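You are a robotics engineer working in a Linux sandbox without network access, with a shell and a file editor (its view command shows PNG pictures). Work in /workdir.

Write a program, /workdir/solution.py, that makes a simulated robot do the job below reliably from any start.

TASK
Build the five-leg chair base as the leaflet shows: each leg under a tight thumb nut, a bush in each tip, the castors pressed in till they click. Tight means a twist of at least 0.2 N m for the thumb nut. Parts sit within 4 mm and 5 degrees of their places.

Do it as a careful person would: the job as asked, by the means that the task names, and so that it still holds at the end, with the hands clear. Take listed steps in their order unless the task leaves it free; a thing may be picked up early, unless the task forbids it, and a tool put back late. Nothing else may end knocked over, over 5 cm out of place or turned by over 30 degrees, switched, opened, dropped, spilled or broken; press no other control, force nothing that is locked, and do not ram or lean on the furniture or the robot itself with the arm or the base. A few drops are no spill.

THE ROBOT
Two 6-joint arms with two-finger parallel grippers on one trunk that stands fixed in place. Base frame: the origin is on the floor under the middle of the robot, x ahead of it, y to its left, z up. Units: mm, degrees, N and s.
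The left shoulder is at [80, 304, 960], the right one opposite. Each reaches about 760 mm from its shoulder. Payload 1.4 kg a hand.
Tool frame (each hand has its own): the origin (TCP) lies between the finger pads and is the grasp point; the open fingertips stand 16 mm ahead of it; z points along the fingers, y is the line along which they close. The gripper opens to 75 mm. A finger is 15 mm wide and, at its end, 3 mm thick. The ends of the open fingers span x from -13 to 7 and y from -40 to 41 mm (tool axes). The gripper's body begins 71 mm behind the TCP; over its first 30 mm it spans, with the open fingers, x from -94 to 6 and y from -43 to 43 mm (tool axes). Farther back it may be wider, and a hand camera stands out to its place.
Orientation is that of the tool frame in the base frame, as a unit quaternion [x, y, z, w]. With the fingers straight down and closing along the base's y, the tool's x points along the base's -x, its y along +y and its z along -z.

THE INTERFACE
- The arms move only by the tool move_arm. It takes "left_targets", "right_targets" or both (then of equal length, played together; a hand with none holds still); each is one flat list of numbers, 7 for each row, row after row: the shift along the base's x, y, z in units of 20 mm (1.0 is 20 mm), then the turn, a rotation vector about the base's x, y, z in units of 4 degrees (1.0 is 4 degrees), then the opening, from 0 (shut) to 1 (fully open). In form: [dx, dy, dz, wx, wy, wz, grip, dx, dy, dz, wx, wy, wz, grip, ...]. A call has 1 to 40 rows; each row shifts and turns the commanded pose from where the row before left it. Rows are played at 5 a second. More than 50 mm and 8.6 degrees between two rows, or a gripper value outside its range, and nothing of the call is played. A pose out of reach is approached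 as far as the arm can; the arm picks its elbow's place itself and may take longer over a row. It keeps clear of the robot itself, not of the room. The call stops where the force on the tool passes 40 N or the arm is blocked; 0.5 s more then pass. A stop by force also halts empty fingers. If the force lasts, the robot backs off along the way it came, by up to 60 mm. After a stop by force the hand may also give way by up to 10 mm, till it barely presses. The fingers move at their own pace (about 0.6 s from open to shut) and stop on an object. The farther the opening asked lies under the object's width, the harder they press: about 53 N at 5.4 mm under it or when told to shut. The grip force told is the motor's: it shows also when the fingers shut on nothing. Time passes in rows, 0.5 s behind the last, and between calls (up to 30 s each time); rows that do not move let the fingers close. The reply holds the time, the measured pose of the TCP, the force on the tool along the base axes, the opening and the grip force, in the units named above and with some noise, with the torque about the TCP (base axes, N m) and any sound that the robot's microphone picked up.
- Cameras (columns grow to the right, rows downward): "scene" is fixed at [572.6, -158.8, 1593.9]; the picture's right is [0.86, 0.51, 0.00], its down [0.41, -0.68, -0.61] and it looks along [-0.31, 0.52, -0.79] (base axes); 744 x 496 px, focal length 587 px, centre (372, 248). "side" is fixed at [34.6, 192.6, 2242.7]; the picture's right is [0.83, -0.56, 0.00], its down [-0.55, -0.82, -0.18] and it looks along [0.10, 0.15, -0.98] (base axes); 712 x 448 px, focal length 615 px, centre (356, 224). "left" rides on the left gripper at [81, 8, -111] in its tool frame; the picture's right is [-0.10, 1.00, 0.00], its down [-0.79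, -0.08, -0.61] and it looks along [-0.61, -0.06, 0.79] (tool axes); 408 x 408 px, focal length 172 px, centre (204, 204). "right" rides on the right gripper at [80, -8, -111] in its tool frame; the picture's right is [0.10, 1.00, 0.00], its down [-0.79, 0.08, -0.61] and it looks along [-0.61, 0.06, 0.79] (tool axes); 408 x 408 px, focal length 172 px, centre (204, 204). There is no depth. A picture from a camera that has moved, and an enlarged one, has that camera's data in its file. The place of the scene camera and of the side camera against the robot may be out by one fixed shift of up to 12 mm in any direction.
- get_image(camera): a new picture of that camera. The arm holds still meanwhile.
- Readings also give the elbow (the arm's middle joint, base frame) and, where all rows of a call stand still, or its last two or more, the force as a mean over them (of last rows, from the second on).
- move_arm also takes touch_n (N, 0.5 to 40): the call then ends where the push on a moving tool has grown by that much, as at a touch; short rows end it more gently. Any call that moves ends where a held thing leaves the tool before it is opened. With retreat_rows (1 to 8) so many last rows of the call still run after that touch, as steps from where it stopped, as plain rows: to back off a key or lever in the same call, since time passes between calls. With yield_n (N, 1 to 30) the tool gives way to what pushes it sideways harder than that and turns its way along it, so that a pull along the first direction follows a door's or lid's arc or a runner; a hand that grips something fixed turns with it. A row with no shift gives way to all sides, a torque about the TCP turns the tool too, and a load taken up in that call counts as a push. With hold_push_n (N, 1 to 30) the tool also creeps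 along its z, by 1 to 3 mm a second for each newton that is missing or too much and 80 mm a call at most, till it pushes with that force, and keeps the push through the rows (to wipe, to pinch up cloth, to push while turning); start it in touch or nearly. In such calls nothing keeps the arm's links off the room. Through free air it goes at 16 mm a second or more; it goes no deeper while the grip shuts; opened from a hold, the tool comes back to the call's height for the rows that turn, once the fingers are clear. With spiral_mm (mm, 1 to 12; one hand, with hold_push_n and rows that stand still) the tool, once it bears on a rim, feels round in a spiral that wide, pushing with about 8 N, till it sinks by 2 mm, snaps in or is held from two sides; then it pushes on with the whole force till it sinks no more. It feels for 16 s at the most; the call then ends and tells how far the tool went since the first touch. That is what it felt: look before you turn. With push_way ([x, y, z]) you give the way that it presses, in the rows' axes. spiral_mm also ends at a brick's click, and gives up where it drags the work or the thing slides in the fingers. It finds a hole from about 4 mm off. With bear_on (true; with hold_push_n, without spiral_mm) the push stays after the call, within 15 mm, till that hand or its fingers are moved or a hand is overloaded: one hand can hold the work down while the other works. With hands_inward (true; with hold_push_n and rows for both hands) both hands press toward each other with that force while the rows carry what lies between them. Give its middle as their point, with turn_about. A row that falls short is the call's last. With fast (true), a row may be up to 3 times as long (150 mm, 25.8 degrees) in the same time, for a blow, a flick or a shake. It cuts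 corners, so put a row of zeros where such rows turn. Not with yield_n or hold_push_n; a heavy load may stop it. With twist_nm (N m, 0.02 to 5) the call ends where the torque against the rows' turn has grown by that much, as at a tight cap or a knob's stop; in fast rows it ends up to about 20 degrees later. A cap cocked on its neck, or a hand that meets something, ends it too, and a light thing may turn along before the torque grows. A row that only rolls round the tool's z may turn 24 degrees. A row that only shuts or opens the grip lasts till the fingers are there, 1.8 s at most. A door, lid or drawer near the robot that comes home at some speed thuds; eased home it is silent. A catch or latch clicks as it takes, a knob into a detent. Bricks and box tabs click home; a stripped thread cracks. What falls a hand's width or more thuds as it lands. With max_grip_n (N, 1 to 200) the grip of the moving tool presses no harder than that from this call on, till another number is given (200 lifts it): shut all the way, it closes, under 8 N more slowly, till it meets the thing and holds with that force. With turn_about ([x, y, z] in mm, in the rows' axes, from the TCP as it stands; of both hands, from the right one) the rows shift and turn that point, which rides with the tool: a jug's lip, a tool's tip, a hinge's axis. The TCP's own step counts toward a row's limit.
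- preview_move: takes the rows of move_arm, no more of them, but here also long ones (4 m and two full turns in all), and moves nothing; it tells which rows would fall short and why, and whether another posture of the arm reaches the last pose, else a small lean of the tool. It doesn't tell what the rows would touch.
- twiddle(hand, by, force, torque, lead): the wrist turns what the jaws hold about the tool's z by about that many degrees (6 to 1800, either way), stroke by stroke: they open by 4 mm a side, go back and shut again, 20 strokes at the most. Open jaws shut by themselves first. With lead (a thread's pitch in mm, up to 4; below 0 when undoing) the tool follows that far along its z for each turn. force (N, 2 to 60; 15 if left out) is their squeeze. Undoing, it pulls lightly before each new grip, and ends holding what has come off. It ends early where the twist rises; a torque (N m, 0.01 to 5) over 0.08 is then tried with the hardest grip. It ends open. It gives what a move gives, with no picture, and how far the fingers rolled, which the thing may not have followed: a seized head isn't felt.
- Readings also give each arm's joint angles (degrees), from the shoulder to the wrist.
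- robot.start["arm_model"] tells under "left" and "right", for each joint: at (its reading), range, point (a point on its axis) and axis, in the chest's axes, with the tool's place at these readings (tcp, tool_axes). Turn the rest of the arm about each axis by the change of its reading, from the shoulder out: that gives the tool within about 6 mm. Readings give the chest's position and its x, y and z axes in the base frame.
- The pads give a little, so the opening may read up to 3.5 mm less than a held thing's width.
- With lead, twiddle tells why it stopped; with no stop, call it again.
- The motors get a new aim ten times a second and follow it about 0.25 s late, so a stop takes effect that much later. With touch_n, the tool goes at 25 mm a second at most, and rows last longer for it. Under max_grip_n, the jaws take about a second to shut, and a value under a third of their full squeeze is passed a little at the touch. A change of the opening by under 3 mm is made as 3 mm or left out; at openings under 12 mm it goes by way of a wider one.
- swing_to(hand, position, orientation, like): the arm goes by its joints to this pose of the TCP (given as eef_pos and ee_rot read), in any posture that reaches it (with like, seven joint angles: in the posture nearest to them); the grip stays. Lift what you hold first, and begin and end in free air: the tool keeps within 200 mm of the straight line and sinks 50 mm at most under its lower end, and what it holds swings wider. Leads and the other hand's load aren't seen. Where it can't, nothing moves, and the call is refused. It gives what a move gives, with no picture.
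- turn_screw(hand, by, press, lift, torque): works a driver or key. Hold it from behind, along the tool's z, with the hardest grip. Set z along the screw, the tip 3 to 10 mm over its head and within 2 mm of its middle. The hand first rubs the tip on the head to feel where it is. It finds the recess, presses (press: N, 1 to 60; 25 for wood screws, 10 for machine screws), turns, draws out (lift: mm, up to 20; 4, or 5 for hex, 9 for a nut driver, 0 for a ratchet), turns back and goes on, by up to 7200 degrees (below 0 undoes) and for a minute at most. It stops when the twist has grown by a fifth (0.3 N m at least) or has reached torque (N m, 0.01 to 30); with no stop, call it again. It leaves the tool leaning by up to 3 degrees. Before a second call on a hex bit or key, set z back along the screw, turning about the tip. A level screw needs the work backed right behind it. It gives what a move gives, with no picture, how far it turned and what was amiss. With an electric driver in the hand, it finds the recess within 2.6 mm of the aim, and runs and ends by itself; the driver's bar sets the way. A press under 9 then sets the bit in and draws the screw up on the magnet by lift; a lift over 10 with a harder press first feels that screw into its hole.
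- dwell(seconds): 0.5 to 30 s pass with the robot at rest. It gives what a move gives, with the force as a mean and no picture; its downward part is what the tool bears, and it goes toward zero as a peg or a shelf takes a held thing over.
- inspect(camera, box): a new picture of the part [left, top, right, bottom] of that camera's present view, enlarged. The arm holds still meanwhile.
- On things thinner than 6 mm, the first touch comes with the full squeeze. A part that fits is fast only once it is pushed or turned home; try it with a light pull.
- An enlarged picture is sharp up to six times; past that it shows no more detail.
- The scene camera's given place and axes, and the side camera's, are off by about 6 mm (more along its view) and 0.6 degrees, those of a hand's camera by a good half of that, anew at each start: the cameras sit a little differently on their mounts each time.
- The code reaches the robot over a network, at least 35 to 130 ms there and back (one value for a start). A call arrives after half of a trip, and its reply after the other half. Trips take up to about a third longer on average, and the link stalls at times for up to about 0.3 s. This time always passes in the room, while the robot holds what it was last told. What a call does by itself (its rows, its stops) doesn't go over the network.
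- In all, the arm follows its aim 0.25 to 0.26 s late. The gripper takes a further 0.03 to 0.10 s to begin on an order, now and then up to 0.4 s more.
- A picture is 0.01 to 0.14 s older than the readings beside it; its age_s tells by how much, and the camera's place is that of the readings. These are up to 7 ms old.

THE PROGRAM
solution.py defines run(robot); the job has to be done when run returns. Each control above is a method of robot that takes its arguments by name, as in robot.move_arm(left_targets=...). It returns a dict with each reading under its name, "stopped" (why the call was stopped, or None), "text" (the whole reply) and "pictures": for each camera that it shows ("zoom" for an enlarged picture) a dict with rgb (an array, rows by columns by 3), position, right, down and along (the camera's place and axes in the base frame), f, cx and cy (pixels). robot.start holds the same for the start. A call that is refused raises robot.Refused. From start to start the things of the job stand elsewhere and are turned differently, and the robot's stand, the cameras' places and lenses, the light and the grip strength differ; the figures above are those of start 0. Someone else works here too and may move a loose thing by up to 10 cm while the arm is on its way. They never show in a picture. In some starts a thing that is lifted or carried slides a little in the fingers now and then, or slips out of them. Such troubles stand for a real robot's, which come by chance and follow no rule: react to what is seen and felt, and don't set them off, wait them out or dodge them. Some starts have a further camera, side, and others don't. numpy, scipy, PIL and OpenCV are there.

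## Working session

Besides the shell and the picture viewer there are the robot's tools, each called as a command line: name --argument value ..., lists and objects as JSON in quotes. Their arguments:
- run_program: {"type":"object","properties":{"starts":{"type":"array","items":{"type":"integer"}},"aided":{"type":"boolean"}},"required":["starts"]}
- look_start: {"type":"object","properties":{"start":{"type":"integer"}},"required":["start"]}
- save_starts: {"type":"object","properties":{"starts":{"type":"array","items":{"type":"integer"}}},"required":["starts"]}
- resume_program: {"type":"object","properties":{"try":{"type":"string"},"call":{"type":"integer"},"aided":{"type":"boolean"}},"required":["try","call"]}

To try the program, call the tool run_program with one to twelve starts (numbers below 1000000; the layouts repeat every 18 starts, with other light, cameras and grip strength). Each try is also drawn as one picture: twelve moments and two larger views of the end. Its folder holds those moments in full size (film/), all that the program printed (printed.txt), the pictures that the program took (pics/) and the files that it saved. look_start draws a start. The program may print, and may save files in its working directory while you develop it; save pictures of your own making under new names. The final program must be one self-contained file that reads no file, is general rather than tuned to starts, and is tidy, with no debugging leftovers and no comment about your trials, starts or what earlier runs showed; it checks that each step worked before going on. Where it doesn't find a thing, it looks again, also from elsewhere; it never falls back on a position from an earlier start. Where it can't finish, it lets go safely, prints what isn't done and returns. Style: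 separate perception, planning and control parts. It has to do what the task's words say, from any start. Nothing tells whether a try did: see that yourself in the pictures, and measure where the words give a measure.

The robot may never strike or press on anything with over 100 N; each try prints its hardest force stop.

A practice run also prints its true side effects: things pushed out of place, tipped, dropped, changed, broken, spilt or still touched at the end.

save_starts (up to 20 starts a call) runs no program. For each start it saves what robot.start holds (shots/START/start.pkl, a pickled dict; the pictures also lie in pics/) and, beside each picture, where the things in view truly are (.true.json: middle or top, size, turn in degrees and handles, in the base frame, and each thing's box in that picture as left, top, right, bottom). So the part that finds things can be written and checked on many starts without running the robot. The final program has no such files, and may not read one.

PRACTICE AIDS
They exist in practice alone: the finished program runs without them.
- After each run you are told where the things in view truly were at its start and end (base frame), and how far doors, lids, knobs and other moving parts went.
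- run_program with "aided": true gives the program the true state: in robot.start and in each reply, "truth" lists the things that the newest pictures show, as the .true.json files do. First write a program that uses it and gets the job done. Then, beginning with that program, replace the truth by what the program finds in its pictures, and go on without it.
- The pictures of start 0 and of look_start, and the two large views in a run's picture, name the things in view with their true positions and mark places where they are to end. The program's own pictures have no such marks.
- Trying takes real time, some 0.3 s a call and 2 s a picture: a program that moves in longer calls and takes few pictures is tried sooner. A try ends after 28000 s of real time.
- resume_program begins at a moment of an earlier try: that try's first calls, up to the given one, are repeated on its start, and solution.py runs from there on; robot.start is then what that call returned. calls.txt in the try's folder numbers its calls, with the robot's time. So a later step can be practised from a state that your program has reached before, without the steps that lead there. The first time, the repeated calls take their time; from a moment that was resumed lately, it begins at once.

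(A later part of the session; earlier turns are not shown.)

```bash
cd /workdir && cat m/75_skills.py
```

```text
# =============================================================================
# Control: handling loose things
# =============================================================================

FULL_GRIP, LIGHT_GRIP = 200, 14     # N


class Handler:
    """Picks parts up, puts them down and slides things; each step is checked, and a failed one raises Trouble."""

    def __init__(self, shop):
        self.shop, self.scene = shop, shop.scene

    def _approach(self, move):
        """Looks at the part from over the move's first tool pose; returns how it lies off the plan, if not by much."""
        arm, part, planned = move.arm, move.part, move.part.pose
        tips = transform(move.tools[0], finger_points(move.opening))[:, 2].min()
        self.shop.travel(arm, raised(arm.errors, move.tools[0], part.points()[:, 2].max() - tips + 16), move.opening)
        place = self.scene.place_under(part.kind, part.pose)
        if place is not None:
            self.shop.watch_seat(arm, part.kind, place)
        elif not self.shop.recheck(arm, part):
            raise Trouble(f"the {part.kind} is not where it was")
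        offset = difference(part.pose, planned)
        return part.pose @ inverse(planned) if length(offset[:3]) < 6 and length(offset[3:]) < 8 else None

    def grasp(self, pick):
        """Shuts the fingers on a part and returns guesses at its hold; none if the pick must be planned anew."""
        arm, part, motion = pick.arm, pick.part, self._approach(pick)
        if motion is None:
            return []
        arm.clicked = False
        arm.lower(motion @ pick.tools[0], pick.pinch)
        arm.set_grip(0, max_grip_n=FULL_GRIP)
        if not -5 < arm.width - pick.width < 8:
            raise Trouble(f"the fingers missed the {part.kind}")
        as_it_lay = inverse(arm.tool) @ part.pose @ pick.twin
        slip = difference(as_it_lay @ inverse(pick.hold) @ shift(*pick.pinch), shift(*pick.pinch))
        squared = nudge(slip * [1, 0, 1, 0, 1, 0], pick.pinch) @ pick.hold
        self.scene.loose.remove(part)
        arm.load, arm.hold = part, squared
        return [squared, shift(y=-slip[1]) @ as_it_lay]

    def pick_up(self, arm, guesses):
        """Lifts the part that has been grasped, unless it is caught, and measures its hold."""
        part, before = arm.load, arm.tool[2, 3]
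        for height in (36, 30):
            arm.lift(height, 5)
            if arm.tool[2, 3] > before + 23:
                return self.shop.measure_hold(arm, guesses=guesses)
        self.scene.loose.append(part)
        arm.release(12, 30)
        raise Trouble(f"the {part.kind} does not come up")

    def put_down(self, arm, pose):
        part, hold = arm.load, arm.hold
        self.shop.travel(arm, shift(z=16) @ pose @ inverse(hold))
        self.shop.register(arm, self.shop.measure_hold(arm, 0.0)[:1])
        if has_slid(hold, arm.hold):
            pose = self._way_down(arm)
            self.shop.travel(arm, shift(z=16) @ pose @ inverse(arm.hold))
        self.scene.shunned.append(Body(part.kind, pose))
        arm.lower(pose @ inverse(arm.hold), transform(arm.hold, MIDDLES[part.kind]))
        self.scene.shunned.pop()
        part.pose = arm.load_pose
        self.scene.loose.append(part)
        arm.release(16, 40)
        if not self.shop.recheck(arm, part):
            raise Trouble(f"the {part.kind} did not stay where it was put")

    def get_clear(self, arm):
        """Takes the hand up from wherever it is, and puts down what it carries."""
        arm.anchor()
        if arm.load:
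            arm.set_grip(0, max_grip_n=FULL_GRIP)
            arm.load = arm.load if arm.width > 5 else None
        if not arm.load:
            arm.set_grip(arm.width + 12)
        arm.lift(max(self.scene.level + 110 - arm.tool[2, 3], 30))
        if arm.load:
            self.shop.measure_hold(arm, 0.0)
            self.put_down(arm, self._way_down(arm))

    def _way_down(self, arm):
        return Planner(self.scene, [arm], arm.load.kind, [], True).destination(arm)[1]

    def drag(self, drag):
        """Bears lightly on the far rim of a part with the shut fingers and pulls it along."""
        arm, part, motion = drag.arm, drag.part, self._approach(drag)
        if motion is None:
            return
        start = shift(*transform(motion, middle(part)) - middle(part)) @ drag.tools[0]
        way, tip = drag.tools[-1, :3, 3] - drag.tools[0, :3, 3], FINGERTIP * UP
        arm.approach(shift(z=6) @ start, tip)
        arm.approach(start, tip, touching=True)
        arm.go_on()
        arm.go(arm.line(shift(*way) @ arm.tool, 3), force=1.0 * unit(way) - drag.weight * UP)
        part.pose = shift(*way) @ part.pose
        arm.lift(30)
        if not self.shop.recheck(arm, part):
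            raise Trouble(f"the {part.kind} did not follow the fingers")

    def shift_hub(self, arm, way):
        """Slides the hub with its jig, pulling no harder than it takes."""
        scene, shop, pinch = self.scene, self.shop, 12 * UP
        tool, width = hub_grasp(scene, arm, way)
        shop.travel(arm, shift(z=35) @ tool, width + 11)
        before = scene.hub.pose
        shop.observe(arm, {scene.hub: sliding(3, 1)}, [(transform(tool, pinch), 60)])
        arm.lower(scene.hub.pose @ inverse(before) @ tool, pinch)
        arm.set_grip(0, max_grip_n=FULL_GRIP)
        start, force = arm.tool, 4.0
        for _ in range(30):
            rest = (start[:3, 3] + way - arm.tool[:3, 3]) * [1, 1, 0]
            if rest @ unit(way) < 5 or arm.width < width - 9 or force > 22:
                break
            aim = shift(*way - rest + 8 * unit(rest)) @ start
            if arm.push(aim, force * unit(rest) + min(force, 10) * UP, transform(aim, pinch)):
                break
            if length((start[:3, 3] + way - arm.tool[:3, 3])[:2]) > length(rest) - 3:
                force += 2
        arm.set_grip(0, 2)
        scene.carry(shift(*(arm.tool[:3, 3] - start[:3, 3]) * [1, 1, 0]))
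        arm.release(11, 60)
        shop.relocate_hub(arm)


# =============================================================================
# Control: fitting the parts
# =============================================================================

# How far past the rim a part must have sunk to count as in, and the height from which it needs no more stirring.
WELL_IN = {"leg": 7.0, "nut": 2.4, "bush": 6.0, "castor": 7.5}
DEEP = {"leg": 7.5, "bush": 9.0, "castor": 9.0}


class Feeler:
    """The odds that the way in lies so far beside where it seems to be, given the pecks that have missed."""

    SPOTS = np.c_[(*grid(*[np.arange(-7, 7.1, 0.5)] * 2), np.zeros(29 ** 2))]

    def __init__(self, sight):
        along, across, _ = transform(turn_z(-heading(sight)), self.SPOTS).T
        self.odds = (1 + (along / 1.8) ** 2 + (across / 1.2) ** 2) ** -2

    def _catches(self, places):
        return np.exp(-(length(self.SPOTS[:, :2] - places[..., None, :2]) / 1.7) ** 2)

    def aim(self):
        return self.SPOTS[(self._catches(self.SPOTS) @ self.odds).argmax()]

    def missed(self, place):
        self.odds = self.odds * (1 - 0.85 * self._catches(place))


class Seating:
    """Brings the part in an arm's fingers home at a place; pose is that of its seat, turned to suit the hand."""

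    PECKS = 14
    PRESSES = (12, 20, 28, 36, 44)      # N
    SHOVES = (54, 64, 76)               # N; these end in a stop by force, so they have to be quick

    def __init__(self, shop, arm, place, pose):
        self.shop, self.scene, self.arm, self.place = shop, shop.scene, arm, place
        self.kind, self.first_hold, self.aside = arm.load.kind, arm.hold, np.zeros(3)
        turn = heading((inverse(self.scene.seat(self.kind, place)) @ pose)[:3, 0])
        self.twin, self.entered = turn_z(turn * (self.kind != "leg")), False

    @property
    def tip(self):
        """The part's tip in the tool frame."""
        return transform(self.arm.hold, TIPS[self.kind])

    def offset(self):
        return self.scene.offset(self.kind, self.place, self.arm.load_pose)

    def goal(self, height):
        """The tool's pose with the part at that height over its seat."""
        seat = self.scene.seat(self.kind, self.place)
        return shift(*self.aside + height * UP) @ seat @ self.twin @ inverse(self.arm.hold)

    def enter(self):
        """Feels for the way in with light pecks, first where the camera has it and then round about."""
        arm, kind = self.arm, self.kind
        self.shop.travel(arm, self.goal(ENTRY[kind] + HOVER[kind] + arm.LAST_STRETCH + 1), rest=0)
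        arm.clicked = False
        feeler = Feeler(transform(arm.tool, self.tip) - (arm.tool @ arm.errors.mount())[:3, 3])
        for number in range(self.PECKS):
            if number % 2 == 0 or kind == "castor":
                self._line_up()
            landing = self._touch_down(feeler.aim())
            if self._gives_way():
                self.entered = True
                return
            feeler.missed(landing)
        raise Trouble(f"the {kind} does not find its way in")

    def _line_up(self):
        """Holds the part over its stud or hole and measures both, again if they were not where expected."""
        arm, kind, self.aside = self.arm, self.kind, np.zeros(3)
        height = ENTRY[kind] + HOVER[kind]
        for _ in range(3):
            arm.approach(self.goal(height), self.tip)
            self.shop.watch_seat(arm, kind, self.place)
            if has_slid(self.first_hold, arm.hold) and not (kind == "castor" and self._is_free(self.goal(0))):
                raise Trouble(f"the {kind} has slid in the fingers")
            off = difference(arm.tool, self.goal(height))
            if length(self.offset()[:2]) < 4 and abs(off[2]) < 5 and length(off[3:]) < 3.5:
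                return

    def _is_free(self, tools):
        return np.isfinite(pose_costs(self.arm, tools, self.arm.width, self.scene.relief()))

    def _touch_down(self, aside):
        """Brings the tip down to the rim, that far beside the middle; returns where it has truly come."""
        if self.kind != "castor":
            self.aside = aside
            return aside + self.arm.approach(self.goal(ENTRY[self.kind] - 2), self.tip, touching=True)
        # A stem that meets the rim swings away from the axle, so it had better land on the axle's side.
        self.aside = aside + 0.7 * self.arm.load_pose[:3, 0] * [1, 1, 0]
        return aside + self.arm.lower(self.goal(CASTOR_STEM + 2), self.tip, 1.2)

    def _gives_way(self):
        """Goes on down as long as the part follows, and tells whether that takes it well in."""
        arm, rim, now = self.arm, ENTRY[self.kind], self.offset()[2]
        while True:
            arm.go_on()
            if self.kind == "castor" and self.offset()[2] < rim - 2:
                self.shop.measure_hold(arm, 0.0)
                if angle_between(arm.load_pose[:3, 2], UP) > 7 or length(self.offset()[:2]) > 6:
                    return False
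            before, now = now, self.offset()[2]
            if now < rim - WELL_IN[self.kind]:
                return True
            if now > before - 1.5:
                return False

    def _sink(self, height, force, stirs):
        """Pushes the part gently down to that height, stirring harder each time it catches; returns its height."""
        catches, now = 0, self.offset()[2]
        while now > height and catches <= stirs and not self.arm.clicked:
            stir, wiggle = catches * (2.0 if self.kind == "leg" else 1.2), min(1.2 + 0.8 * catches, 3)
            self.arm.push(self.goal(max(now - 5, height - 1.5)), -(force + catches) * UP,
                          transform(self.arm.tool, self.tip), stir, wiggle)
            before, now = now, self.offset()[2]
            if now > before - 1:
                catches += 1 if now > DEEP[self.kind] else stirs + 1
        return now

    def finish(self, anyhow=False):
        """Brings home a part that has found its way in, lets go and checks it; it is never lifted out again."""
        arm, kind, key = self.arm, self.kind, (self.kind, self.place)
        arm.load, self.aside, whole = None, np.clip(self.offset(), -3, 3) * [1, 1, 0], True
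        if kind == "nut":
            Screwing(self.scene, arm, self.place).run(np.clip(self.offset()[2], 0, 9))
            self.scene.fast.add(key)
        elif kind == "castor":
            whole = self._set_castor(anyhow)
        else:
            self._swivel()
            self._sink(0.5, 3, 3)
        arm.release(12, 50 if kind == "castor" else 30)
        if not self.shop.examine(arm, kind, self.place) or (whole and key not in self.scene.fitted):
            raise Trouble(f"the {kind} does not sit at its place")

    def _set_castor(self, anyhow):
        """Swivels the wheels outward, which they will not do after the click, and presses if the grasp suits that.

        Tells whether the castor ought to be home now.
        """
        arm = self.arm
        try:
            self._sink(7, 3, 3)
            outward = arm.clicked or self._swivel()
            steep = angle_between(arm.tool[:3, 2], -UP) < PRESSING_TILT + 3
            if not (anyhow or outward and (steep or not self.entered)):
                return arm.clicked
            self._sink(0.5, 3, 3)
            if not arm.clicked:
                self._press()
            return True
        finally:
            if arm.clicked:
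                self.scene.fast.add((self.kind, self.place))

    def _swivel(self):
        """Turns the part about its tip toward the heading that it is to have, and tells whether it is done with that.

        A castor that does not follow is already locked in.
        """
        arm = self.arm
        swing = self.scene.swing(self.kind, self.place, arm.load_pose)
        if abs(swing) < 1.5:
            return True
        angles = np.linspace(0, -swing, int(abs(swing) / 5) + 2)[1:]
        tools = about_upright(transform(arm.tool, self.tip), angles) @ arm.tool
        count = int(np.logical_and.accumulate(self._is_free(tools)).sum())
        if count == 0:
            return False
        start, path = arm.joints, arm.joints_for(tools[:count])
        if self.kind == "castor":
            self.twin = turn_z(swing + angles[count - 1])
            if count > 2:
                arm.go(path[:3])
                arm.clicked |= abs(difference(arm.tool, tools[2])[5]) > 8
                path = joint_line(arm.joints, start) if arm.clicked else path[2:]
        arm.go(path)
        return arm.clicked or count == len(tools)

    def _press(self):
        """Presses a castor in ever harder till it clicks, or till the work gives way.

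        The fingers bear on the axle, beside the stem, which would jam under a push straight down. So the push is
        aimed from the axle at the stem's lower end, and the castor is wiggled about its stem meanwhile.
        """
        arm, castor, start = self.arm, self.arm.load_pose, self.arm.tool
        axle, ease = transform(castor, CASTOR_AXLE), arm.joints + arm.BIAS
        lead = arm.lead(unit(transform(castor, -0.7 * CASTOR_STEM * UP) - axle), axle)
        wiggle = arm.joints_for(about_upright(castor[:3, 3], 1.0) @ start) - arm.joints_for(start)
        for force in self.PRESSES + self.SHOVES:
            shove = force in self.SHOVES
            forces = [30] * 4 + [force] * 3 if shove else [force] * 8
            turns = np.zeros(7) if shove else np.array([0, 0, 1, 1, -1, -1, 0, 0]) * force / 9
            arm.send(ease + np.outer(forces, lead) + np.outer(turns, wiggle), fast=shove)
            if arm.clicked or length(self.offset() * [1.6, 1.6, 1]) > 22:
                break
        arm.send([ease] * 3)


class Screwing:
    """Runs a nut down its stud with a light grip, which slips when it bears, and tightens it with a hard one."""

    TIGHT = 0.5             # N m as the motors read it, which leaves room for their friction
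    PITCH = 1.25
    GRASP_HEIGHT = 20.0     # of the TCP over the nut's foot

    def __init__(self, scene, arm, place):
        self.arm, self.seat = arm, scene.seat("nut", place)[:3, 3]

    def run(self, height):
        twists = []
        self.arm.set_grip(0, max_grip_n=LIGHT_GRIP)
        while height > -1.5:
            try:
                height -= self._stroke(2.0 * (not twists))
            except Trouble:         # the fingers slide round a nut that bears, which may end the stroke
                break
            twists.append(self.arm.moment[2])
            if len(twists) > 2 and height < 3.5 and twists[-1] > np.median(twists[:-1]) + 0.09:
                break
            self._regrip(max(height, 0), STROKE, LIGHT_GRIP)
        self._tighten()

    def _stroke(self, sink):
        """Turns the nut down as far as the wrist goes, and returns by how much it should have sunk."""
        arm, start = self.arm, self.arm.tool
        angle = STROKE + hand_roll(arm.side, start)
        travel, shares = angle / 360 * self.PITCH, np.linspace(0, 1, int(abs(angle) / 8) + 2)[1:]
        tools = shift(z=-(travel + sink) * shares) @ about_upright(self.seat, -angle * shares) @ start
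        arm.go(arm.joints_for(tools), force=np.zeros(3))
        return travel

    def _regrip(self, height, roll, grip):
        """Opens the fingers, rolls the hand back and takes the nut anew, with its foot at that height."""
        arm = self.arm
        arm.set_grip(38, 2)
        now = hand_roll(arm.side, arm.tool)
        rolls = heading(self.seat - shoulder(arm.side)) + np.linspace(now, roll, int(abs(roll - now) / 8) + 2)[1:]
        place = shift(*self.seat + (height + self.GRASP_HEIGHT) * UP)
        arm.go(arm.joints_for(place @ turn_z(rolls) @ FINGERS_DOWN @ shift(-Grasps.PAD_MIDDLE)))
        arm.set_grip(0, max_grip_n=grip)
        if not 20 < arm.width < 30:
            raise Trouble("the fingers missed the nut on its stud")

    def _tighten(self):
        arm = self.arm
        for _ in range(8):
            self._regrip(0, 30, FULL_GRIP)
            for lead in itertools.chain((3, 5, 7, 8, 9), itertools.repeat(10, 10)):
                arm.send([arm.joints_for(about_upright(self.seat, -lead) @ arm.tool) + arm.BIAS] * 4)
                if arm.moment[2] > self.TIGHT and lead >= 7:
                    return
                if hand_roll(arm.side, arm.tool) < -60:
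                    break
        raise Trouble("the nut does not get tight")
```

```bash
cd /workdir && cat m/60_control.py
```

```text
# =============================================================================
# Control
# =============================================================================

class Arm:
    """One arm: its readings, its true pose and its moves.

    Friction makes a joint trail its command, the more the heavier its load, and the arm's
    weight pulls it off by BIAS, so every path is played with that much lead. Where a place has to
    be hit closely, all joints run one way over the last stretch, which leaves their friction known.
    """

    LAG = np.array([0.3, 0.75, 0.25, 0.6, 0.62, 0.55])
    LAG_PER_LOAD = np.array([0.0, 0.07, 0.11, 0.4, 0.9, 0.0])       # degrees / N m
    BIAS = np.array([0.0, -0.26, -0.15, 0.0, 0.05, 0.0])
    STIFFNESS = np.array([80.0, 80.0, 80.0, 10.0, 10.0, 10.0])      # N m / rad
    LAST_STRETCH = 20.0
    ROW_SHIFT, ROW_TURN, MAX_ROWS = 48.0, 8.3, 40
    RESOLUTION = np.repeat([0.1, 0.01], 3)                          # of a row

    def __init__(self, robot, side, picture):
        self.robot, self.side, self.lens = robot, side, Lens(picture)
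        self.take_readings(robot.start)
        self.command, self.grip = forward(side, self.joints), self.width
        self.errors = ArmErrors(side, inverse(self.command) @ stated_camera_pose(picture))
        self.sense, self.correction = np.zeros(6), np.eye(4)
        self.aim = np.zeros(3)                  # how far off a goal round about here the arm has to be sent
        self.stretch = None                     # the joints at the end of the last approach, and their way
        self.load, self.hold = None, None       # the part in the fingers and its pose in the tool frame
        self.clicked = False
        self.venture, self.mishaps = None, []   # the tool pose that it is at work at, and those where work failed
        self.stall = 0.0                        # the elbow's reading at which its own friction has stopped it
        self.anchor()

    # ---- readings and true poses

    def take_readings(self, reply):
        joints, position, quaternion, force, moment = (
            np.array(reply[f"{self.side}_{name}"], float)
            for name in ("joint angles", "eef_pos", "ee_rot", "contact_force", "moment"))
        joints = np.delete(joints, 2)
        pose = make_pose(position, Rotation.from_quat(quaternion).as_matrix())
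        weights = np.array([1.0, 1.0, 1.0, 0.5, 0.5, 0.5])
        slopes = jacobian(self.side, joints) * weights[:, None]
        miss = difference(pose, forward(self.side, joints)) * weights
        self.joints = joints + np.linalg.solve(slopes.T @ slopes + np.eye(6), slopes.T @ miss)
        self.force, self.moment = force, moment
        self.width, self.squeeze = reply[f"{self.side}_grip_width"], reply[f"{self.side}_finger_force"]

    def listen(self, reply):
        self.clicked |= any(sound in reply["text"].partition("heard")[2] for sound in ("snap", "click"))
        return reply

    def tool_at(self, joints):
        return self.correction @ self.errors.links(joints, self.sense)[-1]

    @property
    def tool(self):
        return self.tool_at(self.joints)

    def joints_for(self, tool):
        return within_limits(self.errors.joints_for(inverse(self.correction) @ tool))

    def correct(self, camera):
        """Takes the camera's fitted pose as the truth round about here."""
        self.correction = camera.pose @ inverse(self.tool @ self.errors.mount()) @ self.correction

    @property
    def load_pose(self):
        return self.tool @ self.hold

    def points(self):
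        """Points on the hand and on what it holds (tool frame)."""
        load = transform(self.hold, self.load.shape.points[::3]) if self.load else np.zeros((0, 3))
        return np.r_[finger_points(self.width), hand_points(self.side, self.width), load]

    # ---- pictures

    def view(self, picture, camera=None):
        """A view of this arm's camera, in which the hand itself is hidden."""
        view = View(picture, camera or Camera(self.tool @ self.errors.mount()))
        for corners in hand_hulls(self.width):
            view.hide(transform(view.camera.pose @ inverse(self.errors.mount()), corners), 1.0)
        return view

    def picture(self):
        return self.listen(self.robot.get_image(camera=self.side))["pictures"][self.side]

    def look(self):
        return self.view(self.picture())

    def looks(self, spots):
        """A wide view and close ones of the spots (middle and radius) that the camera covers."""
        wide = self.look()
        return [wide] + [view for view in (self.look_at(*spot, wide.camera) for spot in spots) if view]

    def look_at(self, point, radius, camera=None):
        """An enlarged view round a point, or None where the camera does not cover it."""
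        camera = camera or Camera(self.tool @ self.errors.mount())
        box = self.lens.box_round(transform(inverse(camera.pose), point), radius)
        return box and self.view(self.listen(self.robot.inspect(camera=self.side, box=box))["pictures"]["zoom"], camera)

    # ---- moves

    def call(self, name, **options):
        reply = self.listen(getattr(self.robot, name)(**options))
        self.take_readings(reply)
        return reply

    def send(self, commands, grip=None, **options):
        """Plays commanded joint angles, a row for each; returns why the arm was stopped, if it was."""
        self.grip = float(np.clip(self.grip if grip is None else grip, 0, FULL_OPENING))
        rows, pace = [], 3 if options.get("fast") else 1
        for goal in forward(self.side, commands):
            step = difference(goal, self.command) / pace
            for left in range(int(max(length(step[:3]) / self.ROW_SHIFT, length(step[3:]) / self.ROW_TURN)) + 1, 0, -1):
                step = np.round(difference(goal, self.command) / left / self.RESOLUTION) * self.RESOLUTION
                self.command = nudge(step, self.command[:3, 3]) @ self.command
                rows.append(np.r_[step[:3] / 20, step[3:] / 4, self.grip / FULL_OPENING])
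        for first in range(0, len(rows), self.MAX_ROWS):
            targets = np.concatenate(rows[first:first + self.MAX_ROWS]).tolist()
            reply = self.call("move_arm", **{f"{self.side}_targets": targets}, **options)
            if stopped := reply["stopped"] or "out of reach" in reply["text"] and "sent out of its reach":
                self.anchor()
                if self.load and "left the tool" in stopped:
                    raise Trouble(f"the {self.load.kind} slipped out of the fingers")
                return stopped
        return None

    def anchor(self):
        """Sets the command anew to where the arm is, as a stop leaves it unknown."""
        goal, self.command = forward(self.side, within_limits(self.joints + self.BIAS)), forward(self.side, self.joints)
        with contextlib.suppress(self.robot.Refused):
            self.call("swing_to", hand=self.side, position=goal[:3, 3].tolist(),
                      orientation=Rotation.from_matrix(goal[:3, :3]).as_quat().tolist(),
                      like=np.insert(self.joints, 2, 0).tolist())
            self.command = goal

    def lag(self, joints):
        return self.LAG + self.LAG_PER_LOAD * abs(gravity_torques(self.side, joints))

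    def lead(self, force, point=None):
        """How far the joints' commands must run ahead for a point on the tool (base frame) to push so."""
        return np.degrees(np.degrees(jacobian(self.side, self.joints, point)[:3].T @ force) / 1000 / self.STIFFNESS)

    def go(self, path, grip=None, rest=2, force=None, since=None, again=True):
        """Moves along a path of joint readings that leads on from here, or from since, pushing with that force."""
        commands, joints, run = [], self.joints if since is None else since, np.zeros(6)
        ahead = self.BIAS + (0 if force is None else self.lead(force))
        for target, lag in zip(path, self.lag(path)):
            step, joints = target - joints, target
            self.sense = np.clip(self.sense + step / 0.1, -1, 1)
            run = np.where(run * step < 0, 0, run) + step
            commands.append(target + ahead + lag * np.clip(run / 0.05, -1, 1))
        stopped = self.send(commands + commands[-1:] * rest, grip)
        if stopped and self.joints[2] < STRETCHED:
            if again:
                return self.go(path[length(path - self.joints).argmin():], grip, rest, force, again=False)
            self.stall = max(self.stall, min(self.joints[2], 31))
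        if stopped:
            raise Trouble(f"the {self.side} arm was {stopped}")
        return None

    def lift(self, height, step=8.0):
        """Raises the tool; a stretched arm that keeps being stopped by its own friction is drawn in briskly."""
        path = self.line(raised(self.errors, self.tool, height), step)
        try:
            self.go(path, again=False)
        except Trouble:
            if self.joints[2] > STRETCHED:
                raise
            self.go(path[-1:] + [0, -6, 12, -6, 0, 0])

    def push(self, goal, force, point, stir=0.0, wiggle=0.0):
        """Aims for a goal close by, and has a point (base frame) push with that force besides.

        Meanwhile a level force, stir, goes once round and the tool wiggles about the upright through the point.
        """
        joints = self.joints_for(goal)
        ways = np.sign(joints - self.joints) * (abs(joints - self.joints) > 0.3)
        self.sense = np.where(ways, ways, self.sense)
        turns = np.arange(0, 360, 15.0) if stir else np.zeros(0)
        forces = [force + transform(turn_z(turn), [stir, 0, 0]) for turn in turns] + [force] * 3
        path = self.joints_for(about_upright(point, np.r_[wiggle * np.sin(np.radians(4 * turns)), 0, 0, 0]) @ goal)
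        return self.send(path + self.BIAS + self.lag(joints) * ways + [self.lead(each, point) for each in forces])

    def set_grip(self, grip, rows=3, **options):
        """Opens or shuts the fingers while the joints are left at ease."""
        return self.send([self.joints + self.BIAS] * rows, grip, **options)

    def line(self, goal, step=12.0):
        """Joint readings along the straight line from the tool's true pose to the goal."""
        start = self.tool
        way = difference(goal, start)
        count = int(max(length(way[:3]), 4 * length(way[3:])) / step) + 1
        joints = self.joints_for(np.array([blend(start, goal, k / count) for k in range(count + 1)]))
        sense = np.clip(self.sense + (joints[-1] - joints[0]) / 0.1, -1, 1)
        return joints[1:] + ArmErrors.BACKLASH * sense

    def approach(self, goal, point, touching=False):
        """Brings a point (tool frame) straight down to its place at the goal; returns by how much it misses that."""
        target, self.venture = transform(goal, point), goal
        end = self.joints_for(shift(*self.aim) @ goal)
        way = one_way_down(self.side, end, target, self.LAST_STRETCH)
        end = end + ArmErrors.BACKLASH * np.sign(way)
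        self.go(np.r_[self.line(self.tool_at(end - way))[:-1], [end - way], np.linspace(end - way, end, 9)])
        self.stretch = end, way
        miss = transform(self.tool, point) - target
        self.aim -= 0.55 * np.clip(miss, [-3, -3, -7], [3, 3, 0 if touching else 3])
        return miss

    def go_on(self):
        """Carries the last approach on by a step that the shoulder's friction cannot swallow."""
        start, way = self.stretch
        self.stretch = start + way * 0.6 / max(way[1], 1.4), way
        self.go(np.linspace(start, self.stretch[0], 4)[1:], since=start)

    def lower(self, goal, point, tolerance=1.6):
        """Approaches a pose till the point (tool frame) lands close enough; returns by how much it misses."""
        for spare in (0.0, 0.4, 0.8, 1.2, 1.7, 2.3, 3.0):
            miss = self.approach(goal, point)
            if length(miss * [1, 1, 0.7]) < tolerance + spare:
                return miss
            if miss[2] > 10 - 1.5 * spare:
                break
        raise Trouble("the hand met something on its way down")

    def release(self, spare, lift):
        """Eases the joints, opens the fingers by that much and lifts them away, backing out if one is underneath."""
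        self.set_grip(0, 2)
        self.load = None
        self.set_grip(self.width + spare)
        if abs(self.tool[2, 1]) > 0.6:
            self.go(self.line(self.tool @ shift(z=-26), 5))
        self.lift(lift)
```

```bash
cd /workdir && cat m/55_grasps.py
```

```text
# =============================================================================
# Planning: grasps, and the chain of picks and puts that brings a part to its seat
# =============================================================================

class Grasps:
    """Ways to pinch a kind of part: poses of the tool in its frame, all round some closing lines.

    A line is a frame whose y runs between the pads, the width there, how far ahead
    of the TCP it may lie between the fingers (the best first), and a cost.
    """

    PAD_MIDDLE = -1.5

    def __init__(self, kind, lines):
        rows = []
        for (frame, width, aheads, cost), flip in itertools.product(lines, (0, 180)):
            points = np.r_[finger_points(width + 4), hand_points("left", width + 4)]
            for rank, ahead in enumerate(aheads):
                pinch = np.array([self.PAD_MIDDLE, 0, ahead])
                poses = frame @ turn_y(np.arange(0, 360, 10.0)) @ turn_z(flip) @ shift(*-pinch)
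                clear = ~inside(transform(poses, points), SHAPES[kind].solids, 1.4).any(1)
                rows += [(pose, pinch, width, cost + 1.2 * rank) for pose in poses[clear]]
        self.poses, self.pinches, self.widths, self.costs = (np.array(column) for column in zip(*rows))


# A leg is best held near its hole, where a catch on the stud has no lever to turn it in the fingers.
GRASPS = {
    "leg": Grasps("leg", [(shift(-42, 0, 13.5), 24.8, (14,), 0)]
                  + [(shift(x, 0, 11) @ turn_x(roll), width, (11, 16), cost)
                     for x, cost in ((-20, 5), (10, 14), (40, 18)) for roll, width in ((0, 24.8), (90, 22))]),
    "nut": Grasps("nut", [(shift(z=11), 26.2, (9, 12, 14.5), 0), (shift(z=8), 26.2, (14.5,), 9)]),
    "bush": Grasps("bush", [(shift(z=19), 24.1, (9.5, 12.5), 0), (shift(z=6), 16.7, (11,), 3)]),
    "castor": Grasps("castor", [(shift(*CASTOR_AXLE), 48.6, (8, 15), 0),
                                (shift(*CASTOR_AXLE) @ shift(-14), 48.6, (8,), 1)]
                     + [(shift(*CASTOR_AXLE) @ shift(y=y) @ turn_y(-spin) @ turn_z(90), 50, (10,), 4)
                        for y in (-17, 17) for spin in (0, 47, -88)])}
RELEASE = {"leg": 6.0, "nut": 0.0, "bush": 8.0, "castor": 0.0}      # from this height a part drops home by itself
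HOVER = {"leg": 9.0, "nut": 9.0, "bush": 26.0, "castor": 28.0}      # this far over the rim it leaves its seat in view
STROKE = 95.0               # a nut is turned from this roll of the hand to its opposite
PRESSING_TILT = 43.0        # of the hand, at most
REGRASP_COST, FAIR, HOPELESS = 12.0, 30.0, 150.0


def hand_roll(side, tools):
    """How far tools that point down are turned from having the camera toward the shoulder."""
    return wrap(heading(-tools[..., :3, 0]) - heading(tools[..., :3, 3] - shoulder(side)))


def reach_costs(arm, tools):
    """How awkward tool poses are for the arm; infinite where it does not reach them."""
    joints = arm.errors.joints_for(tools)
    room = np.minimum(joints - JOINT_LOW, JOINT_HIGH - joints)
    strain = (np.maximum(1 - room / [10, 15, 28, 15, 35, 12], 0) ** 2).sum(-1)
    tilt, lean, elbow = angle_between(tools[..., :3, 2], -UP), joints[..., 4] - 90, joints[..., 2]
    stretch = 20 * np.maximum(1 - (elbow - JOINT_LOW[2]) / 30, 0) ** 2.5 + np.maximum(elbow - 135, 0) / 3
    stretch += 25 * (elbow < arm.stall + 6) + np.maximum(joints[..., 0] - 60, 0)     # the latter across the trunk
    return np.where((room >= 0).all(-1), 3 * strain + stretch + (tilt / 40) ** 2 + (lean / 50) ** 2, np.inf)


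def headroom_costs(arm, tools, height):
    """How ill the arm can take the tool straight up by that height and move it finely there."""
    tools = shift(z=height) @ tools
    return reach_costs(arm, tools) + 0.8 * np.maximum(52 - arm.errors.joints_for(tools)[..., 2], 0)


def clearance_costs(side, tools, opening, relief):
    """How cramped the hand is at tool poses; infinite where it would touch something."""
    fingers, hand = finger_points(opening), hand_points(side, opening)
    costs = np.where(relief.gap(tools, fingers, 2) > 1.2, 0.0, np.inf)
    for points, margin, height, cost in ((hand, 4, 3, np.inf), (fingers, 4, 2, 3), (fingers, 8, 2, 1),
                                         (hand, 8, 7, 4), (hand, 16, 12, 1.5)):
        left = np.flatnonzero(np.isfinite(costs))
        costs[left] += np.where(relief.gap(tools[left], points, margin) > height, 0, cost)
    return costs


def pose_costs(arm, tools, openings, relief):
    """The cost of putting the tool at each of any array of poses."""
    shape, openings = tools.shape[:-2], np.broadcast_to(openings, tools.shape[:-2]).ravel()
    tools, costs = tools.reshape(-1, 4, 4), np.full(len(openings), np.inf)
    near = np.flatnonzero((tools[:, 2, 2] < -0.37) & (length(tools[:, :3, 3] - shoulder(arm.side)) < 790))
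    for some in np.array_split(near, len(near) // 4000 + 1):
        costs[some] = reach_costs(arm, tools[some])
        some = some[np.isfinite(costs[some])]
        for opening in np.unique(openings[some]):
            alike = some[openings[some] == opening]
            costs[alike] += clearance_costs(arm.side, tools[alike], opening, relief)
        for mishap in arm.mishaps:
            costs[some] += 8 * (abs(tools[some] - mishap)[:, :2] < [0.35, 0.35, 0.35, 20]).all((1, 2))
    return costs.reshape(shape)


def pressing_costs(grasps):
    """How ill grasps of a castor suit a hard push along its stem; off the axle, the wheels roll out of the pinch."""
    levers = (transform(grasps, 8 * UP) - CASTOR_AXLE)[:, [0, 2]]
    return (angle_between(grasps[:, :3, 2], -UP) / 16) ** 2 + (length(levers) / 4.5) ** 2


def lookout(arm, point, distance, aside, relief):
    """A tool pose from which the hand's camera sees the point clear of the fingers, at an angle aside; or None."""
    slant, roll, share = grid(np.arange(-12, 55, 6.0), np.arange(-90, 91, 45.0), np.array([1, 0.85, 0.7]))
    tools = (shift(*point) @ turn_z(heading(point - shoulder(arm.side))) @ turn_y(-slant) @ turn_x(aside)
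             @ shift(z=distance * share) @ turn_z(roll) @ turn_y(12) @ FINGERS_DOWN @ shift(-80, 0, 111))
    costs = reach_costs(arm, tools) + (slant / 30) ** 2 + abs(roll) / 60 + 15 * (1 - share)
    costs[relief.gap(tools, np.r_[finger_points(FULL_OPENING), hand_points(arm.side, FULL_OPENING)], 25) < 20] = np.inf
    return tools[costs.argmin()] if np.isfinite(costs.min()) else None


def twins(part):
    """The poses that a part may be said to have: all those round its axis, if it is round."""
    if part.kind not in ROUND:
        return part.pose[None]
    upward = part.pose[2, :3]
    return part.pose @ turn_z(heading(upward) * (abs(upward[2]) < 0.9) + np.arange(0, 360, 15.0))


def free_spots(scene, relief, kind):
    """Places on the board with room round them: some that both arms reach, and some by the left one."""
    x, y = grid(*[np.arange(-half + 32, half - 31, 12.0) for half in BOARD_HALF])
    places = transform(scene.board.pose, np.c_[x, y, 0 * x])
    radii = np.array([length((places - shoulder(side))[:, :2]) for side in MIRROR])
    least = 36 if kind == "castor" else 24
    cramped = sum(relief.top(places, margin) > scene.level + 1 for margin in (least + 12, least + 28))
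    spots = []
    for remoteness, count in ((radii.max(0), 7 * (kind != "leg")), (abs(radii[0] - 380), 3 + 5 * (kind == "leg"))):
        ranks = np.where(relief.top(places, least) > scene.level + 1, np.inf, remoteness + 35 * cramped)
        for _ in range(count):
            if np.isfinite(ranks.min()):
                spots.append(places[ranks.argmin()])
                ranks[length(places - spots[-1]) < 40 + 30 * (kind == "leg")] = np.inf
    return spots


# For a kind and a way of lying: turns by which a part may be let go askew, to topple into that way.
TOPPLES = {**{("leg", way): [turn_x(-28), turn_x(28)] for way in (0, 1, 3)}, ("castor", 0): [turn_y(-32)],
           ("nut", 0): [turn_y(20)], ("nut", 1): [turn_y(12)], ("bush", 1): [turn_y(15), turn_y(30), turn_y(-20)]}


def stagings(scene, relief, kind, rests):
    """Poses in which a part can be put down, the numbers of the states they lead to, and which are askew."""
    shape, yaws, rows = SHAPES[kind], turn_z(np.arange(0, 360, 15.0)), []
    points = shape.edges(np.array([0, 0, 500.0]))[0][::3]
    for spot, number in itertools.product(free_spots(scene, relief, kind), rests):
        rest, first = RESTS[kind][number], len(rows)
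        poses = shift(*spot) @ yaws @ rest
        under = relief.top(transform(poses, points), 10)
        roomy = (under < scene.level + 1).all(1) & ((under < scene.level - 1).mean(1) < 0.15)
        for yaw, pose in zip(yaws[roomy], poses[roomy]):
            state = first if stands(kind, rest) else len(rows)
            rows.append((pose, state, False))
            for topple in TOPPLES.get((kind, number), []) * (len(rests) > 2):
                askew = topple @ rest
                askew[:3, 3] += transform(rest, MIDDLES[kind]) - transform(askew, MIDDLES[kind])
                askew[2, 3] += (8 if kind == "leg" else 3) - transform(askew, points)[:, 2].min()
                rows.append((shift(*spot) @ yaw @ askew, state, True))
    poses, states, askew = zip(*rows) if rows else ((), (), ())
    return np.reshape(poses, (-1, 4, 4)), np.array(states, int), np.array(askew, bool)


class Pick:
    """A planned pick: the tool's pose, the opening, and the part's pose in the tool frame once the pads bear."""

    def __init__(self, planner, cost, arm, part, pose, number, skew, opening):
        grasps = GRASPS[part.kind]
        self.planner, self.cost, self.arm, self.part, self.opening = planner, cost, arm, part, opening
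        self.pinch, self.width = grasps.pinches[number], grasps.widths[number]
        self.hold, self.twin = inverse(grasps.poses[number]), inverse(part.pose) @ pose
        self.tools = (pose @ grasps.poses[number] @ shift(*self.pinch) @ skew @ shift(*-self.pinch))[None]


class Planner:
    """Finds by value iteration what it costs to get a part of one kind from each grasp to an open seat.

    With no open seat the aim is only to get it out of the way. A wide planner also
    tries the unusual ways of lying. A part that has been begun stays in its seat.
    """

    # Turns of the hand about its x and z away from a true grasp; the part gives way to the pads.
    SKEWS = {False: ([0], [0]), True: ([-20, -12, 0, 12, 20], [-30, -15, 0, 15, 30])}

    def __init__(self, scene, arms, kind, places, wide=False, begun=False):
        self.scene, self.arms, self.kind, self.begun, self.relief = scene, arms, kind, begun, scene.relief()
        rests = range(0 if begun else len(RESTS[kind]) if wide else 1 + (kind == "castor"))
        self.crowded = self.relief.plus(scene.shunned)
        self.stagings, states, askew = stagings(scene, self.crowded, kind, rests)
        swivel = {"leg": 0, "castor": 180 if begun else 90}.get(kind, 180)
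        self.spins = np.arange(-swivel, swivel + 1, 15.0)
        self.places = np.repeat(places, len(self.spins)).tolist()
        self.seats = np.reshape([scene.seat(kind, place) @ turn_z(self.spins) for place in places], (-1, 4, 4))
        grasps = GRASPS[kind]
        self.retaking = self._retaking_costs(grasps) if kind == "castor" and not begun else None
        seat = {arm: self._seat_costs(arm, grasps.poses, grasps.widths).min(0, initial=np.inf) for arm in arms}
        put = {arm: self._put_costs(arm, self.stagings, grasps.poses, grasps.widths) for arm in arms}
        self.onward = np.full(len(states), np.inf if places else 0.0) + 10 * askew
        for _ in range(5):
            self.holding = {arm: np.minimum(seat[arm], (put[arm] + self.onward[:, None]).min(0, initial=np.inf))
                            + grasps.costs for arm in arms}
            if places:
                picks = np.min([(put[arm] + self.holding[arm]).min(1) for arm in arms], 0)
                values = np.full(len(states), np.inf)
                np.minimum.at(values, states[~askew], picks[~askew])
                self.onward = REGRASP_COST + values[states] + 10 * askew

    def _put_costs(self, arm, poses, grasps, widths):
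        return pose_costs(arm, shift(z=0.5) @ poses[..., None, :, :] @ grasps, widths + 16, self.relief)

    def _entry_costs(self, arm, grasps, widths):
        """The costs of having the hand at and over the seats: a row for each seat, a column for each grasp."""
        tools = self.seats[:, None] @ grasps
        costs = pose_costs(arm, shift(z=RELEASE[self.kind]) @ tools, widths + 10, self.relief)
        left = np.isfinite(costs)
        costs[left] += headroom_costs(arm, tools[left], ENTRY[self.kind] + HOVER[self.kind] + arm.LAST_STRETCH)
        costs += angle_between(abs(grasps[:, :3, 1]), np.array([0, 1.0, 0])) ** 2 / 20
        return costs + (angle_between(grasps[:, :3, 2], -UP) / 16) ** 2

    def _retaking_costs(self, grasps):
        """What it costs to take a castor anew in each of its seats, to swivel it outward and press it in."""
        best = np.inf
        for arm in self.arms:
            costs = self._entry_costs(arm, grasps.poses, grasps.widths).reshape(-1, len(self.spins), len(grasps.poses))
            best = np.minimum(best, (costs + costs[:, self.spins == 0] + pressing_costs(grasps.poses)).min(-1))
        return REGRASP_COST + np.minimum(0.6 * best, 80)[..., None]

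    def _seat_costs(self, arm, grasps, widths):
        costs = self._entry_costs(arm, grasps, widths)
        tilts, cameras = angle_between(grasps[:, :3, 2], -UP), transform(grasps, [80, 0, -111])
        if self.kind == "nut":
            costs[:, tilts > 6] = np.inf
            return costs + abs(hand_roll(arm.side, self.seats[:, None] @ grasps) - STROKE) / 25
        if self.kind != "castor":
            return costs + 3 * (self.kind == "leg") * (cameras[:, 0] > 0)
        spins = abs(self.spins[:, None])
        if self.begun:
            return costs + pressing_costs(grasps) + 25 * (spins > 0) + spins / 3
        # A castor that goes in with an odd grasp is taken anew to be pressed. The wheels must not hide its stem.
        costs = costs.reshape(-1, len(self.spins), len(grasps))
        odd = np.isinf(costs[:, self.spins == 0]) | (tilts > PRESSING_TILT)
        sight = heading((cameras - CASTOR_AXLE)[:, [2, 0]])
        costs += 25 * np.clip(np.minimum(sight + 18, 54 - sight) / 8, 0, 1) + spins / 25
        return (costs + np.where(odd, self.retaking, pressing_costs(grasps))).reshape(-1, len(grasps))

    def best_pick(self, part, skewed=False, relief=None):
        """The pick of this part that leads to a seat most cheaply, if there is one."""
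        grasps, poses, best = GRASPS[self.kind], twins(part), None
        leans, rolls = grid(*map(np.array, self.SKEWS[skewed]))
        skews, skew_costs = turn_x(leans) @ turn_z(rolls), (leans / 9) ** 2 + (rolls / 14) ** 2
        for arm, (spare, cost) in itertools.product(self.arms, ((18, 0), (11, 2.5))):
            tilts = angle_between((poses[:, None] @ grasps.poses)[..., :3, 2], -UP)
            twin, number = np.nonzero(np.isfinite(self.holding[arm]) & (tilts < 72))
            tools = poses[twin] @ grasps.poses[number] @ shift(*grasps.pinches[number].T)
            slant = 90 - angle_between(tools[:, :3, 1], UP)
            tools = tools[:, None] @ skews @ shift(*-grasps.pinches[number].T)[:, None]
            openings = grasps.widths[number] + spare
            costs = pose_costs(arm, tools, openings[:, None], relief or self.relief) + skew_costs + cost
            costs += (self.holding[arm][number] + (slant / 15) ** 2)[:, None]
            if self.kind == "castor" and part.pose[2, 2] > 0.95 and not self.begun:     # to be drawn out of the rack
                costs += headroom_costs(arm, tools, RACK_HEIGHT + 10)
            if costs.min(initial=np.inf) < (best.cost if best else HOPELESS):
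                row, column = np.unravel_index(costs.argmin(), costs.shape)
                best = Pick(self, costs.min(), arm, part, poses[twin[row]], number[row], skews[column], openings[row])
        return best

    def destination(self, arm):
        """Where the arm best takes what it holds: the place (None for the board) and the part's pose there."""
        grasp, width, drops = inverse(arm.hold)[None], np.array([arm.width]), np.array([[0], [2], [4.5]])
        poses = shift(z=drops) @ self.stagings
        put = self._put_costs(arm, poses, grasp, width)[..., 0] + np.minimum(self.onward, 1e3) + 3 * drops
        seat = self._seat_costs(arm, grasp, width)[:, 0]
        if seat.min(initial=np.inf) < put.min(initial=np.inf):
            return self.places[seat.argmin()], self.seats[seat.argmin()]
        return None, poses.reshape(-1, 4, 4)[put.argmin()] if np.isfinite(put).any() else self._any_way_down(arm)

    def _any_way_down(self, arm):
        """A pose just over the board, or over where it came from, for a part that lies oddly in the fingers."""
        spots = np.array([middle(arm.load), *free_spots(self.scene, self.crowded, self.kind)])
        number, tilt, roll = grid(np.arange(len(spots)), np.arange(0, 61, 15.0), np.arange(-105, 106, 15.0))
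        turns = turn_z(heading(spots[number] - shoulder(arm.side))) @ turn_y(-tilt) @ turn_z(roll) @ FINGERS_DOWN
        tools = shift(*(spots[number] - transform(turns @ arm.hold, MIDDLES[self.kind])).T) @ turns
        tools = np.r_[tools, [arm.load.pose @ inverse(arm.hold)]]
        points = np.r_[arm.points(), finger_points(arm.width + 16)]
        tools = shift(z=3 - self.relief.gap(tools, points, 5)) @ tools
        heights = transform(tools @ arm.hold, MIDDLES[self.kind])[:, 2]
        return tools[(reach_costs(arm, tools) + heights + 25 * (np.r_[number, 0] == 0)).argmin()] @ arm.hold


class Drag:
    """A planned pull with the shut fingers on a part that is too far off for a pinch; they bear on it with weight."""

    opening = 0.0
    NEEDLESS = 550.0        # nearer to a shoulder than this, no part is dragged

    def __init__(self, cost, arm, part, tools, weight):
        self.cost, self.arm, self.part, self.tools, self.weight = cost, arm, part, tools, weight


def plan_drag(arms, part, relief):
    """The drag that brings the part nearest to an arm, if there is one; the relief is without the part."""
    outline, centre, drag = part.points(), middle(part), None
    arm = min(arms, key=lambda arm: length(centre - shoulder(arm.side)))
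    away = (centre - shoulder(arm.side)) * [1, 1, 0]
    if length(away) < Drag.NEEDLESS:
        return None
    away = unit(away)
    rim = outline[(outline @ (UP + 0.4 * away)).argmax()]
    rim = np.r_[(centre + away * ((rim - centre) @ away))[:2], rim[2]]
    # The back of the lower finger hooks over the far rim; where that is out of reach, the tip bears short of it.
    tilt, side, past = grid(np.arange(36, 69, 1.0), np.array([-1, 1]), np.r_[2:11:2, -3:-16:-3])
    back, short = np.maximum(past, 0), np.maximum(-past, 0)
    tools = (shift(*rim) @ turn_z(heading(away)) @ shift(-short) @ turn_y(-tilt) @ turn_z(90 * side) @ FINGERS_DOWN
             @ shift(-Grasps.PAD_MIDDLE, -side * (3 + 0.16 * back), back - FINGERTIP))
    costs = pose_costs(arm, tools, 0.0, relief) + tilt / 4 + np.where(short, 25 + short, 40 / past)
    tools, weights, costs = (values[np.isfinite(costs)] for values in (tools, np.where(short, 4, 2), costs))
    for turn, distance in itertools.product(np.arange(-60, 61, 15.0), (20, 35, 50)):
        moves = np.linspace(0, -distance, 4)[:, None] * transform(turn_z(turn), away)
        if len(tools) and relief.top(outline + moves[1:, None], 3).max() < outline[:, 2].min() + 3:
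            paths = shift(*moves.T) @ tools[:, None]
            totals = costs + pose_costs(arm, paths[:, 1:], 0.0, relief).mean(1) + 0.4 * moves[-1] @ away
            if totals.min() < (drag.cost if drag else np.inf):
                drag = Drag(totals.min(), arm, part, paths[totals.argmin()], weights[totals.argmin()])
    return drag


def next_move(scene, planner, part, depth=0):
    """The pick of a part, or else what has to come first: a drag, or the pick of a part that is in the way."""
    arms, others = planner.arms, [other for other in scene.loose if other is not part]
    move = planner.best_pick(part, True)
    if move or depth > 2:
        return move
    wanted = planner.best_pick(part, True, scene.relief(without=others))
    drag = plan_drag(arms, part, scene.relief(without=[part]))
    if not wanted:
        wanted = plan_drag(arms, part, scene.relief(without=scene.loose))
        if drag and drag.cost < wanted.cost + 8:
            return drag
    if wanted:
        near = [other for other in others if length(other.position - part.position) < 300]
        clashing = [other for other in near if np.isinf(
            clearance_costs(wanted.arm.side, wanted.tools, wanted.opening, Relief(0.0).plus([other]))).any()]
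        for other in sorted(clashing or near, key=lambda other: length(other.position - part.position))[:2]:
            move = move or next_move(scene, Planner(scene, arms, other.kind, [], True), other, depth + 1)
    return move or drag


def obstructs(part, kind, seat):
    """Whether a loose part lies where one of this kind comes down to a seat."""
    solids = [solid for height in (0, 15, 30) for solid in Body(kind, shift(z=height) @ seat).solids()]
    return inside(part.points(), solids, 1).mean() > 0.05


def choose_move(scene, arms, kind, places):
    """What is best done next to fit a part of this kind at one of the places; the plain ways are tried first."""
    parts = scene.supply(kind)
    begun = [(part, place) for part in parts if (place := scene.place_under(kind, part.pose)) is not None]
    if begun:
        parts, places = [begun[0][0]], [begun[0][1]]
    for other in scene.loose * (not begun):
        if any(obstructs(other, kind, scene.seat(kind, place)) for place in places):
            if move := next_move(scene, Planner(scene, arms, other.kind, [], True), other):
                return move
    best = None
    for wide in (False, True):
        planner = Planner(scene, arms, kind, places, wide, bool(begun))
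        for skewed in (False, True):
            picks = [best] + [planner.best_pick(part, skewed) for part in parts]
            best = min(filter(None, picks), key=lambda pick: pick.cost, default=None)
            if best and (begun or best.cost < FAIR):
                return best
    if best:
        return best
    moves = (next_move(scene, planner, part) for part in parts)
    return next((move for move in moves if move), None)


# =============================================================================
# Planning: where the hub has to stand
# =============================================================================

def hub_costs(scene, hubs):
    """How ill each of these poses of the hub suits the work that is left, which is mostly the left arm's."""
    def over(values, limit):
        return np.maximum(values - limit, 0)

    foot = transform(scene.mount.pose, shoulder("left"))
    studs, sockets = (length((transform(hubs, transform(SPOKES, [radius, 0, 0])) - foot)[..., :2])
                      for radius in (STUD_RADIUS, SOCKET_RADIUS))
    no_nut, no_castor = (np.array([(kind, place) not in scene.fitted for place in PLACES])
                         for kind in ("nut", "castor"))
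    tipping = 0.5 * over(scene.overhangs(hubs), 8)
    costs = over(studs, 460) @ no_nut + (over(sockets, 565) + over(205, sockets) + tipping) @ no_castor
    wheels = transform(SPOKES, [(x, y, 0) for x in (150, 190, 230) for y in (-25, 0, 25)]).reshape(-1, 3)
    for margin, cost in ((4, 60), (12, 20), (22, 6)):
        costs += cost * (scene.ground.top(transform(hubs, wheels), margin) > scene.level + 58).any(1)
    return costs


def hub_goal(scene, gain):
    """The shift that brings the hub to a place better by that gain without sweeping anything along, or None."""
    moves = np.c_[(*grid(*[np.arange(-150, 151, 6.0)] * 2), np.zeros(51 ** 2))]
    moves = moves[(length(moves) == 0) | (length(moves) > 14)]
    costs = hub_costs(scene, shift(*moves.T) @ scene.hub.pose) + 0.05 * length(moves)
    others, outline = Relief(0.0).plus([scene.board, scene.leaflet, *scene.loose]), scene.hub.points()[::2]
    before = others.top(outline, 8) > scene.level + 3
    for share in (0.25, 0.5, 0.75, 1.0):
        touched = others.top(outline + share * moves[:, None], 8) > scene.level + 3
        costs += 8 * (touched & ~before).any(1)
    return moves[costs.argmin()] if costs[length(moves).argmin()] - costs.min() > gain else None


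def hub_grasp(scene, arm, way):
    """A tool pose and the width there for sliding the hub that way: at its ring or, once legs hide that, at a leg."""
    centre, legs = scene.hub.position, [scene.fitted["leg", place] for place in PLACES if ("nut", place) in scene.fast]
    if legs:
        grasps, width = GRASPS["leg"], 24.8
        tools = np.concatenate([leg.pose @ grasps.poses[grasps.widths == width] for leg in legs])
        costs = abs(np.cross(tools[:, :3, 3] - centre, unit(way))[:, 2]) / 8 + (tools[:, 2, 3] - centre[2]) / 2
    else:
        tilt, roll, height = grid(np.arange(0, 41, 4.0), np.arange(-30, 31, 6.0), np.arange(42, 47, 1.0))
        tools = (shift(*centre) @ shift(z=height) @ turn_z(heading(centre - shoulder(arm.side)) + roll)
                 @ turn_y(-tilt) @ FINGERS_DOWN @ shift(-Grasps.PAD_MIDDLE, 0, -12))
        costs, width = 2 * height + abs(roll) / 15, 59.0
    costs += pose_costs(arm, tools, width + 11, scene.relief()) + reach_costs(arm, shift(*way) @ tools)
    if np.isinf(costs.min()):
        raise Trouble("the hub cannot be reached")
    return tools[costs.argmin()], width
```

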